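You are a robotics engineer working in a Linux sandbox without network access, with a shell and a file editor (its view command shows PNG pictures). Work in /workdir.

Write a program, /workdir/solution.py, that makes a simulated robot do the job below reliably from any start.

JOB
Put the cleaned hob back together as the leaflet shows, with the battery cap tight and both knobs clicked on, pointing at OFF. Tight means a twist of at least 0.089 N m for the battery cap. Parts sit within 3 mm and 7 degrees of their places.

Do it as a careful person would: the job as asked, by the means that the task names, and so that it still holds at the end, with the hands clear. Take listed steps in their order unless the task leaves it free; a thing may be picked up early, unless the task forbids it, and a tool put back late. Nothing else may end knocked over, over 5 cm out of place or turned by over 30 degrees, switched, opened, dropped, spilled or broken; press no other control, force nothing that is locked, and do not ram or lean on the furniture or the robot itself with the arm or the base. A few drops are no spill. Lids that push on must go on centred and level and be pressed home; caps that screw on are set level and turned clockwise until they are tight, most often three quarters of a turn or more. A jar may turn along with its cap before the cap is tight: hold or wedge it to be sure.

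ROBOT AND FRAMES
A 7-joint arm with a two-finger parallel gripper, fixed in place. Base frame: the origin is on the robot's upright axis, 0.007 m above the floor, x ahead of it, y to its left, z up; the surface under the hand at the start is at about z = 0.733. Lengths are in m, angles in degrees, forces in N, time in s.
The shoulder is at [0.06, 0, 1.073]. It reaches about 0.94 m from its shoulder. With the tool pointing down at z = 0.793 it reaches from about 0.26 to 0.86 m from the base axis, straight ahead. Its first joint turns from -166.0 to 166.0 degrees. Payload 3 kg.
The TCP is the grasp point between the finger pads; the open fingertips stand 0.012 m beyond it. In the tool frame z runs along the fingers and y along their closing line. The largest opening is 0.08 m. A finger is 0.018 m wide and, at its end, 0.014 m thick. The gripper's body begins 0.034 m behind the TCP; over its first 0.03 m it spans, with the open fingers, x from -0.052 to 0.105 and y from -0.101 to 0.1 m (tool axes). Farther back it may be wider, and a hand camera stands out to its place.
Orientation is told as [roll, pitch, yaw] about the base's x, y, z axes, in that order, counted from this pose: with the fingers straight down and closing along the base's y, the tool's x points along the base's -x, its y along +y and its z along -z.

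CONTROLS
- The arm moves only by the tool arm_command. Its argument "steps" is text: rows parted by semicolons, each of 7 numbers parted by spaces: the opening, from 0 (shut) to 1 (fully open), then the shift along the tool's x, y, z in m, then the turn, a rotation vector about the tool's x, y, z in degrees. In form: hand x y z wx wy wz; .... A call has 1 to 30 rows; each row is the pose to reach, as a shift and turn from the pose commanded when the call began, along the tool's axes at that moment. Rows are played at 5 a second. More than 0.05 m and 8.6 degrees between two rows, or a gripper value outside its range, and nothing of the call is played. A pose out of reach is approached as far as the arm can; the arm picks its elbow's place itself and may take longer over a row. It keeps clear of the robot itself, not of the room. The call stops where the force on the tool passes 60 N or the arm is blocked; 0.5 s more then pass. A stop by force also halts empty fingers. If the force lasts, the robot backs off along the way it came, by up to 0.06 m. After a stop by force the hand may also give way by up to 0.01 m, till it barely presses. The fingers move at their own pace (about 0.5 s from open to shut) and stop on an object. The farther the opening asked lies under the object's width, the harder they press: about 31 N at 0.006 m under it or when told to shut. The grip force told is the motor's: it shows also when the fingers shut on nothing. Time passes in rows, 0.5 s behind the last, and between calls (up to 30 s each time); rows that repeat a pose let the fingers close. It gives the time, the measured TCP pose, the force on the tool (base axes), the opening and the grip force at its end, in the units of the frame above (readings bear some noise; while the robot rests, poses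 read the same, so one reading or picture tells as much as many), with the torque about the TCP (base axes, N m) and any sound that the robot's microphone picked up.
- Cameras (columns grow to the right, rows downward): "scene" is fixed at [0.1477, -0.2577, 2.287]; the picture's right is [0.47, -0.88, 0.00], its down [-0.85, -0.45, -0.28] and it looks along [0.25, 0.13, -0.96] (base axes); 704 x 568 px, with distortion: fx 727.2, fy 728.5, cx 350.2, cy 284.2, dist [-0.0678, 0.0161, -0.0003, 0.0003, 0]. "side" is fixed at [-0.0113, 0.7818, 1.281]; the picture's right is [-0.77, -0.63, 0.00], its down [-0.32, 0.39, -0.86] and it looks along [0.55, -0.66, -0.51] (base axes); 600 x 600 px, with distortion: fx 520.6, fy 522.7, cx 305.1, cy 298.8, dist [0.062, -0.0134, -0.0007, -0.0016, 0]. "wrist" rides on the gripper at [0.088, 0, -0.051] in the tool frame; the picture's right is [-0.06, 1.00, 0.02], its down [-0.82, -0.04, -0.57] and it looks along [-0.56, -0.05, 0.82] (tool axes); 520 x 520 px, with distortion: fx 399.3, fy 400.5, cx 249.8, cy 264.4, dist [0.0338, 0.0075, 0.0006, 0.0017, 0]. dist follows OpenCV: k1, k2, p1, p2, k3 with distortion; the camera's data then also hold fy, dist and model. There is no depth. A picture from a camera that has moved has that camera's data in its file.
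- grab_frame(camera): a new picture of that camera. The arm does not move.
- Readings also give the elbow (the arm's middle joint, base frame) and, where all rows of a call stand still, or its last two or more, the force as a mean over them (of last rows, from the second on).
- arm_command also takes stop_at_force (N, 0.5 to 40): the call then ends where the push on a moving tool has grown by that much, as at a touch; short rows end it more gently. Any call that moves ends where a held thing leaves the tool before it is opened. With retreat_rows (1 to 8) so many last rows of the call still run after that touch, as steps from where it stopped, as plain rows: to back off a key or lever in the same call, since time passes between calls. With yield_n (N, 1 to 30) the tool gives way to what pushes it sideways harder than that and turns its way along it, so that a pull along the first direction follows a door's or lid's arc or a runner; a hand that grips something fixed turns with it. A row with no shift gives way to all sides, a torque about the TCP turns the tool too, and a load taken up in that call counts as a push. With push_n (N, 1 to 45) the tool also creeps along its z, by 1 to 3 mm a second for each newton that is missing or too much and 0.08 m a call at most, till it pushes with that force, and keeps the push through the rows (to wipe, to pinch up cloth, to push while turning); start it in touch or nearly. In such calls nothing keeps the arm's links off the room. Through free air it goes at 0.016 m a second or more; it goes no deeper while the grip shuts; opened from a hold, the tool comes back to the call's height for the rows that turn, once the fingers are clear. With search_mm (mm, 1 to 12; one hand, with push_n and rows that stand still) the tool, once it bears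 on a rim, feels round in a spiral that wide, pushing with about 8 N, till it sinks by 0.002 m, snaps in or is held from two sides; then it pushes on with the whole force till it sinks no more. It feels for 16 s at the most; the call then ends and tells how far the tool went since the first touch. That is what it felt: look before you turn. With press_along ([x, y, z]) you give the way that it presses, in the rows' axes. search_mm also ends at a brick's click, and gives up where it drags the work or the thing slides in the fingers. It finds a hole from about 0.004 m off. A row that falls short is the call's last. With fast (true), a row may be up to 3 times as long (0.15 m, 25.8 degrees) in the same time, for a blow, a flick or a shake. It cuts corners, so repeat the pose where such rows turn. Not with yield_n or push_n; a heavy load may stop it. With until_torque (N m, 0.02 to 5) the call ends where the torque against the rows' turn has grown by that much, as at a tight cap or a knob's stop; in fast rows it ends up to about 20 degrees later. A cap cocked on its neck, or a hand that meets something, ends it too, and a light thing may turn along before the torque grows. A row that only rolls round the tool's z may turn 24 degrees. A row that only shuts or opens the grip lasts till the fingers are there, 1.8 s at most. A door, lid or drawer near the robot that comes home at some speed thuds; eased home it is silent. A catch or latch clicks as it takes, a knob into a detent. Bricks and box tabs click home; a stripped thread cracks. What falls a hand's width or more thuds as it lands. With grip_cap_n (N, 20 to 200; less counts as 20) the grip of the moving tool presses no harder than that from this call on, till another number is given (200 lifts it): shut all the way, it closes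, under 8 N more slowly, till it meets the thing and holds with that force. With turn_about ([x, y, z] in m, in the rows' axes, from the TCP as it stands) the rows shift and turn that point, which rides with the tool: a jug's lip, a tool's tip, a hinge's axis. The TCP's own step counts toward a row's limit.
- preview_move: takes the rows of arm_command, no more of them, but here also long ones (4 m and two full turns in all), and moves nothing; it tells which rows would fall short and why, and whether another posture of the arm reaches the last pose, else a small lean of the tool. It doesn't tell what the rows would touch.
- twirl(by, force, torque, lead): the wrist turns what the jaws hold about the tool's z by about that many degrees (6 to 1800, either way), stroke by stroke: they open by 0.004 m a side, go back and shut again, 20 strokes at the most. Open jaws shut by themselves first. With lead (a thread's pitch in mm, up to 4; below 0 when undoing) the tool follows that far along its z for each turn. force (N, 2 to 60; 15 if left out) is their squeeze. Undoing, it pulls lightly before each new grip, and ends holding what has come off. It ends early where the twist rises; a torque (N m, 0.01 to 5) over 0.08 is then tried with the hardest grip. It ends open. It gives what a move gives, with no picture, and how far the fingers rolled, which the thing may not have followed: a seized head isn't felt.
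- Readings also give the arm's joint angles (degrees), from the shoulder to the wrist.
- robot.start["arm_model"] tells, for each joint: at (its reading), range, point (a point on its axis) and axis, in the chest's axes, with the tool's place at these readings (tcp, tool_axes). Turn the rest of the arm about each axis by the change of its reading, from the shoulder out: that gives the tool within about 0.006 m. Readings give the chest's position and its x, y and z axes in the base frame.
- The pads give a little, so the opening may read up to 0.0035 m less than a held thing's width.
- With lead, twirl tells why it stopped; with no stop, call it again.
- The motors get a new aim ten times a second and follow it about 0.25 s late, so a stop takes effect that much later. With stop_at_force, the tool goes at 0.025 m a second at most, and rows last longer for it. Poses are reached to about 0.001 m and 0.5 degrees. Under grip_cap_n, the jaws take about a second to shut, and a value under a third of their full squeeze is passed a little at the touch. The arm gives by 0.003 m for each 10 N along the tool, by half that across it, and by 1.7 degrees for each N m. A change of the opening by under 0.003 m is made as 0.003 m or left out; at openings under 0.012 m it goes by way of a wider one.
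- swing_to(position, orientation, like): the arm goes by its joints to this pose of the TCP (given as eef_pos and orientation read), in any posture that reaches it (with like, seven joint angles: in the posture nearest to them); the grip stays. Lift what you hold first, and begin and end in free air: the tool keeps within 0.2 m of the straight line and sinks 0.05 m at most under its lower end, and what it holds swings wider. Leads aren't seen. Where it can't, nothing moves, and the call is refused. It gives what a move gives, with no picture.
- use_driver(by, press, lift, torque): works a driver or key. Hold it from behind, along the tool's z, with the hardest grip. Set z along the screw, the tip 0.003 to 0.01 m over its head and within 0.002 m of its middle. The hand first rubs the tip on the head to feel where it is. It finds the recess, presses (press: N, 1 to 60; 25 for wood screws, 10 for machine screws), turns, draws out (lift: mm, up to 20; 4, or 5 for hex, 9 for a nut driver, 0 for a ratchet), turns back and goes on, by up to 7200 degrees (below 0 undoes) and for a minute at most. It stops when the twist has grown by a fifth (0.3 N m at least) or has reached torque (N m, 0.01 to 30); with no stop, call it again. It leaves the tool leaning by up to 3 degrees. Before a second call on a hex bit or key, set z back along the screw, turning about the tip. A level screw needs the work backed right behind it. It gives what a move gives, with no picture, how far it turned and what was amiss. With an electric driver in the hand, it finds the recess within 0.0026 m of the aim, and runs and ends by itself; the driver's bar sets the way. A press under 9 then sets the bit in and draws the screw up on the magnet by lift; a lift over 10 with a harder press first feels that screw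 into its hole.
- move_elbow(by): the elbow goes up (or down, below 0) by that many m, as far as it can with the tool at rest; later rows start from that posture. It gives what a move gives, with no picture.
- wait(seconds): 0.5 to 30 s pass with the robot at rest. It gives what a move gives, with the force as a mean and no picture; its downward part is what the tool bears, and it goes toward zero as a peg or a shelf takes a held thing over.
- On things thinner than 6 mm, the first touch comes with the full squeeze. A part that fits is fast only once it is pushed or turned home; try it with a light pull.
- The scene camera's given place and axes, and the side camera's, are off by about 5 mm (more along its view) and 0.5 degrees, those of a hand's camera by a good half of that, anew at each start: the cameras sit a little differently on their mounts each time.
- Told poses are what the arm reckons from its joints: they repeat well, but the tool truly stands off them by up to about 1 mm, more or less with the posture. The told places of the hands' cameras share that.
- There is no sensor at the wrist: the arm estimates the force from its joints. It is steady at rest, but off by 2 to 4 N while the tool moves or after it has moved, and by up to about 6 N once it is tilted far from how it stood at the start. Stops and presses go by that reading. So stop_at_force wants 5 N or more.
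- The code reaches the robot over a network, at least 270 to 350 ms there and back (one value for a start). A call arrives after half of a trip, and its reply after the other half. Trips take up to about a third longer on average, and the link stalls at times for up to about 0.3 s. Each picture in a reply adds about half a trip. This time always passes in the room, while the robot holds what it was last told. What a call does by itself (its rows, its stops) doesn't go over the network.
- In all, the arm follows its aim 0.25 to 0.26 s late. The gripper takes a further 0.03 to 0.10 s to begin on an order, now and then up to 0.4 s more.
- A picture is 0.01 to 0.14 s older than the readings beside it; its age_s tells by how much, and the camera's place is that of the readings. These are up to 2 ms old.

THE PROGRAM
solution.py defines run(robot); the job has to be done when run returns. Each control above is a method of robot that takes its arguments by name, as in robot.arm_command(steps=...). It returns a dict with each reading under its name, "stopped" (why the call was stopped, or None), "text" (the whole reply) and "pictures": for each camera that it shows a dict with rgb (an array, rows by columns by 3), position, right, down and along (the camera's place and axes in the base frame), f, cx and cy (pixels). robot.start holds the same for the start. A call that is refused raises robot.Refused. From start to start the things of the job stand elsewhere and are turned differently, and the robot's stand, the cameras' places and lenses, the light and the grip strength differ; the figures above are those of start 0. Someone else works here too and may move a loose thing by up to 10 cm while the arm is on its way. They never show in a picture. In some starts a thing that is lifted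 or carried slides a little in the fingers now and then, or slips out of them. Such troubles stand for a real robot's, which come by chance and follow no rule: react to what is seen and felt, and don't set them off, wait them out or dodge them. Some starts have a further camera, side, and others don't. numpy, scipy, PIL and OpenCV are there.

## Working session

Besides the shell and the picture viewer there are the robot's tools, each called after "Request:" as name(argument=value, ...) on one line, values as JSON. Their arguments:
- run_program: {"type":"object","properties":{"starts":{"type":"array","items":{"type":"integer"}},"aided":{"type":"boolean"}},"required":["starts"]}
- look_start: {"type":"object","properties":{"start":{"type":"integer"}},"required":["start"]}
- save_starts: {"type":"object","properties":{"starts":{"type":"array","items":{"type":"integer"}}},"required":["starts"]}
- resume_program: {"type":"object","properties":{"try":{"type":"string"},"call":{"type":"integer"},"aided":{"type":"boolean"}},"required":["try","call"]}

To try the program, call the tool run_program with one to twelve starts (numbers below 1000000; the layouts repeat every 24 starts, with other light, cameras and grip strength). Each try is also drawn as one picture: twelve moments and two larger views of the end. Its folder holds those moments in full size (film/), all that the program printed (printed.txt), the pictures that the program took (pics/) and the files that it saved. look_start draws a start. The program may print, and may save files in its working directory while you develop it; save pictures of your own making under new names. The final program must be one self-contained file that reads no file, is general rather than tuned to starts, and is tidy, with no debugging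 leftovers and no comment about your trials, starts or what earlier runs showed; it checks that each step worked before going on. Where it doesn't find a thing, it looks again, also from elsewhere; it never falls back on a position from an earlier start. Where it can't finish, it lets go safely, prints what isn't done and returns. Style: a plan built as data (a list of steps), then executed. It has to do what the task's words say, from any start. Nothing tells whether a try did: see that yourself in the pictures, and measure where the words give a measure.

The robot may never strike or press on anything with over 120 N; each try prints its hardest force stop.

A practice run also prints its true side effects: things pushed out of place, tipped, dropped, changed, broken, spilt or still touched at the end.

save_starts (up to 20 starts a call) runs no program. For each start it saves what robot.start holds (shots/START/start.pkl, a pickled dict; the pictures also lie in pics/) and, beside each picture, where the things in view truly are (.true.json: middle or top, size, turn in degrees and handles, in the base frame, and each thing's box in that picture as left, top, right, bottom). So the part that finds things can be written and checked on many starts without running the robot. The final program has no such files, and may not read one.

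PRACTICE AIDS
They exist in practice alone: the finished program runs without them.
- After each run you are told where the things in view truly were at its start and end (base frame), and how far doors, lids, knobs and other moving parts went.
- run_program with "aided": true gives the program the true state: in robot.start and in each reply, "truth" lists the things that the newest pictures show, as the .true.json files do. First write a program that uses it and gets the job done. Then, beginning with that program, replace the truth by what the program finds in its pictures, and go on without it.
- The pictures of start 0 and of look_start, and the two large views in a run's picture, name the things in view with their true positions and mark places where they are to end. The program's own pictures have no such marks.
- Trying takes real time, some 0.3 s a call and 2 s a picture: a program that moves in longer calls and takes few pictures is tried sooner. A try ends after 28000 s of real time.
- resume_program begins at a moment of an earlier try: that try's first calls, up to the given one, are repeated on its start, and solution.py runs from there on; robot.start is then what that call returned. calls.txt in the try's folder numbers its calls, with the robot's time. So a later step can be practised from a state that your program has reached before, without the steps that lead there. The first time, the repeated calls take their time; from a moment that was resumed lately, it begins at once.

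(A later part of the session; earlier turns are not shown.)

View /workdir/runs/060_start4822/film.png

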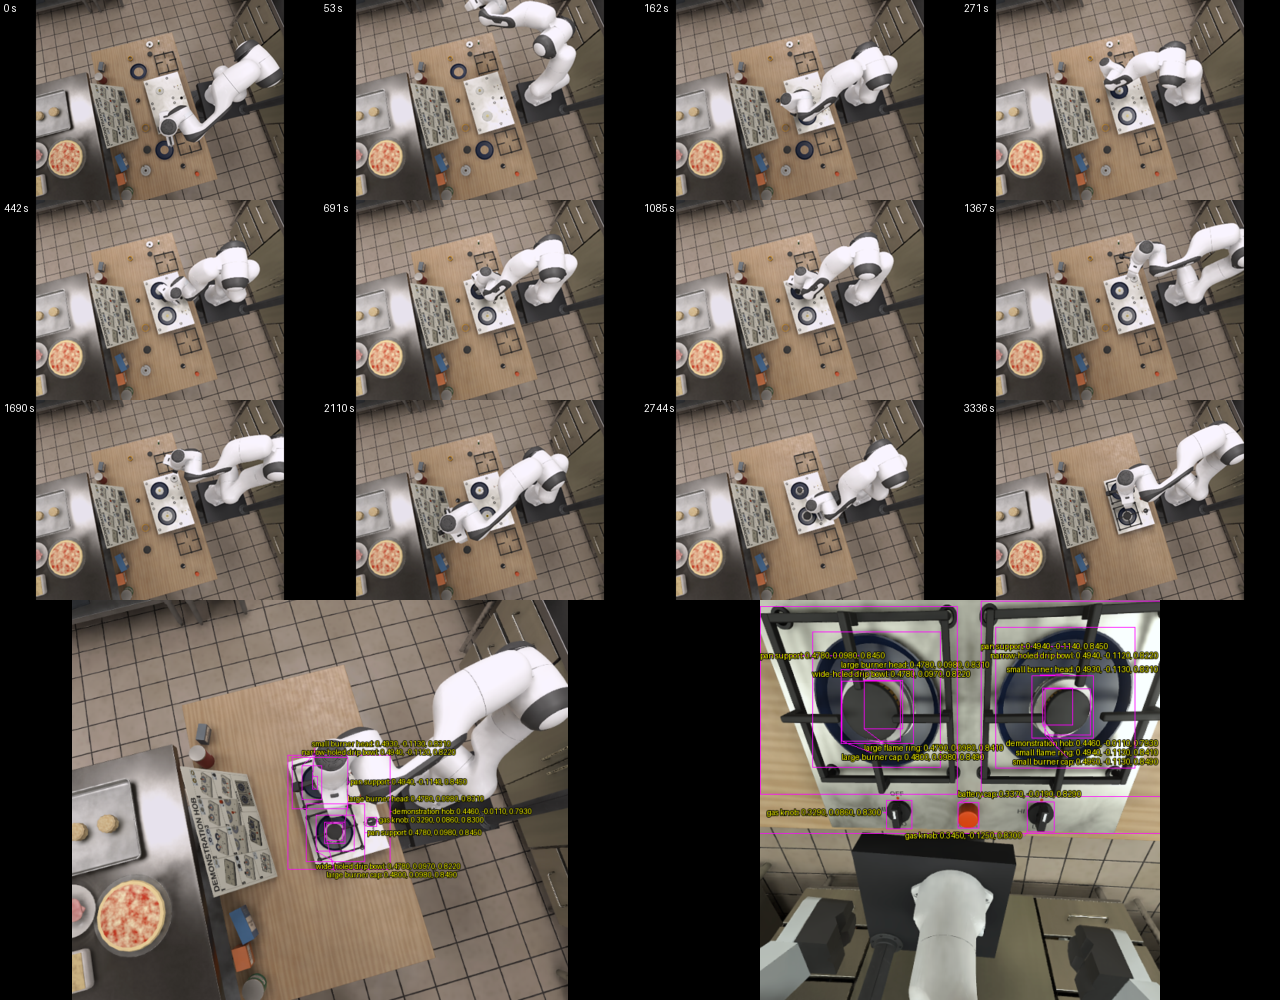

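```bash
cd /workdir && sed -n '/^class Scene/,/def rise/p' src/scene.py | head -75; sed -n '/def look_around/,/def missing/p' src/scene.py | head -110
```

```text
class Scene:
    """Looks with the wrist camera, and keeps where the hob, the parts and all else are."""

    def __init__(self, arm, kinds):
        self.arm, self.wanted = arm, collections.Counter(kinds)
        self.mount, self.parts, self.last_seen = Pose(), [], {}
        self.hob, self.hob_lost = None, False
        self.camera = arm.pose.inverse() @ self.look().told

    def look(self):
        view = View(self.arm.call("grab_frame", camera="wrist")["pictures"]["wrist"], self.mount)
        return view.behind(*map(self.arm.pose, fingers(self.arm.opening)))

    def from_tool(self, view):
        """The view with its camera told in the tool frame."""
        view = copy.copy(view)
        view.pose = self.camera @ self.mount
        return view

    def station(self, point, axes, distance=0.0):
        """The tool pose that has the camera look at a point from a distance."""
        return Pose(point - axes @ self.camera([0, 0, distance]), axes)

    def near_stations(self, shift):
        return [self.station(around(a, 0.36, 1.22), facing(a, 24)) for a in np.linspace(-50, 85, 6) + shift]

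    def far_stations(self, shift):
        return [self.station(around(a, 0.77, 1.22), facing(a + 180, 38))
                for a in azimuth(self.hob.p) + np.linspace(-60, 60, 13) + shift]

    def rise(self):
    def look_around(self, point):
        """Pictures of a spot from four sides, as near as the arm gets."""
        room, point = self.room(), np.r_[point[:2], self.plate - 0.02]
        stations = [self.station(point, facing(azimuth(point) + turned, pitch), distance) for distance in (0.28, 0.38)
                    for pitch in (12, 25, 52) for turned in range(-90, 181, 30)]
        stations = [tool for tool in stations if room.cost(tool, np.vstack(fingers(FULL_GAP))) < 3]
        eyes = np.array([(tool @ self.camera).p for tool in stations]).reshape(-1, 3) - point
        wanted = circle(0.11, 0.26, 4) @ turn("z", -azimuth(point))
        chosen = {stations[squared(eyes - eye).argmin()] for eye in wanted if stations}
        views = []
        for station in sorted(chosen, key=twist):
            if views:
                self.arm.move(*room.route(self.arm.aim, station, FULL_GAP))
            else:
                self.approach(station)
            views.append(self.look())
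        return views

    def approach(self, goal):
        """Takes the empty hand through free air to a pose; tells whether it arrived."""
        self.arm.gap = FULL_GAP
        self.rise()
        self.arm.swing(Pose(around(azimuth(goal.p), np.clip(apart(goal.p, SHOULDER), 0.45, 0.62), FREE_HEIGHT), goal.R))
        return self.arm.move(*self.room().route(self.arm.aim, goal, FULL_GAP))

    def search_near(self, kind, point):
        """Looks for a missing part around a point; tells whether it was found."""
        views, count = self.look_around(point), self.missing()[kind]
        for centre in [point, *(point + circle(0.15, 0, 6 * kind.small))]:
            pose = self.find_fallen(views, kind, centre)
            if pose and apart(pose.p, point) > 0.06:
                pose = self.find_fallen(self.look_around(pose.p), kind, pose.p)
            if pose:
                self.parts.append(Part(kind, self.settled(pose)))
                break
        for floor in (self.table, self.plate):
            self.add_upright(views, point - 0.2, point + 0.2, floor)
        return self.missing()[kind] < count

    def search_seat(self, kind, seat):
        """Looks whether a missing part has dropped into its seat."""
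        views = self.screened(self.look_around(seat.p))
        pose = turned_to_mark(views, kind, seat, self.scale)
        found = best_fit(views, kind.layers, pose, self.scale, [2, 2, 2, 3, 3, 3], 6)
        if found.support > 0.65 and found.pose.p[2] > seat.p[2] - 0.0025:
            self.parts.append(Part(kind, found.pose))

    def search_all(self, kind, shift):
        """Looks for a missing part all over the table, first where it was last seen."""
        views = self.tour(self.near_stations(shift) + self.far_stations(shift)[::-1])
        self.add_upright(views, *TABLE_AREA, self.table)
        patches = self.hob(box(np.arange(-0.72, 0.73, 0.12), np.arange(-0.12, 0.49, 0.12), (0,)))
        patches = sorted(patches, key=lambda patch: apart(patch, self.last_seen.get(kind, self.hob.p)))
        for patch in patches if kind.small else patches[:9]:
            near = showing(views, patch)[:4]
            if not self.missing()[kind]:
                return
            pose = len(near) > 1 and self.find_fallen(near, kind, patch)
            if pose and self.search_near(kind, pose(kind.middle * self.scale)):
                return

    def lose(self, part, near):
        self.parts.remove(part)
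        self.last_seen[part.kind] = near
        self.search_near(part.kind, near)

    def settled(self, pose):
        """The pose made level, if it stands on the table or the plate."""
        for floor in (self.table, self.plate):
            if pose.tilt < 5 and abs(pose.p[2] - floor) < 0.0025:
                return level([*pose.p[:2], floor], pose.yaw)
        return pose

    def measure(self, part, views, spread, search=0):
        """Corrects a part's pose by the views; tells whether it is there."""
        spread = [*spread[:5], spread[5] * bool(part.kind.period or part.pose.tilt > 10)]
        best = best_fit(self.screened(views, part), part.kind.layers, part.pose, self.scale, spread, search)
        there = best.support > 0.45 and best.latest > 0.35
        if there:
            part.pose = best.pose
        return there

    def overturned(self, part, views):
        """Whether the views show a part to be the other way up than it was taken to be."""
        kind, scale, views = part.kind, self.scale, self.screened(views, part)
        return relief(views, kind, kind.flipped(part.pose, scale), scale) > relief(views, kind, part.pose, scale)

    def confirm(self, parts, views):
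        """Looks anew for the first of these parts that isn't where the views should show it."""
        for part in parts:
            found = best_fit(self.screened(views, part), part.kind.plain_layers, self.where(part), self.scale, [2, 2])
            if found.points > 40 and found.support < 0.3:
                self.lose(part, found.pose.p)
                raise Setback(f"the {part.kind.name} has been moved")

    def neighbours(self, part):
        return [other for other in self.parts if other is not part and not other.seat
                and apart(other.pose.p, part.pose.p) < (200 + other.kind.radius) * self.scale]

    def bare_marks(self):
        return [mark for mark in HOB_MARKS if not self.stack(mark.at)]

    def track_hob(self, views):
        """Follows the hob, which stands loose."""
        views = self.screened(views, hob_solids=[])
        found = fit(views, [self.bare_marks()], self.hob.at_height(self.plate), self.scale, [1.5, 1.5, 0.7, 0, 0, 0.3])
        if found.points > 30 and found.support > 0.5 + 8 / found.points:
            self.hob = found.pose
        elif found.points > 120 and found.support < 0.35:
            self.hob_lost = True
```

```bash
cd /workdir && cmp solution.py solution_060_clean.py && echo same && python -m py_compile solution.py && wc -l solution.py && grep -nE "_log|pickle|truth|open\(" solution.py; ls; ls -d */ | head -30
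```

```text
same
1970 solution.py
__pycache__
bat.pkl
build.sh
ca.sh
crop.py
dev.py
drops.py
e.py
ed.py
held.py
hobfit.pkl
lastpics.py
lf.py
lg.sh
m1.py
m2.py
m3.py
mont.py
off.py
pics
probe.py
runs
shots
show.py
solution.py
solution_060_clean.py
src
src_018
src_020
src_036
src_038
src_043
src_045
src_046
src_050
src_051
src_060
start0
t.py
t10.py
t11.py
t12.py
t13.py
t14.py
t15.py
t16.py
t17.py
t18.py
t19.py
t2.py
t20.py
t21.py
t22.py
t23.py
t24.py
t25.py
t26.py
t27.py
t28.py
t29.py
t3.py
t30.py
t31.py
t32.py
t33.py
t34.py
t35.py
t36.pkl
t36.py
t37.py
t38.py
t39.py
t4.py
t40.py
t41.py
t5.py
t6.py
t7.py
t8.py
t9.py
tab.py
tab2.py
tries.py
v
where.py
__pycache__/
pics/
runs/
shots/
src/
src_018/
src_020/
src_036/
src_038/
src_043/
src_045/
src_046/
src_050/
src_051/
src_060/
start0/
v/
```

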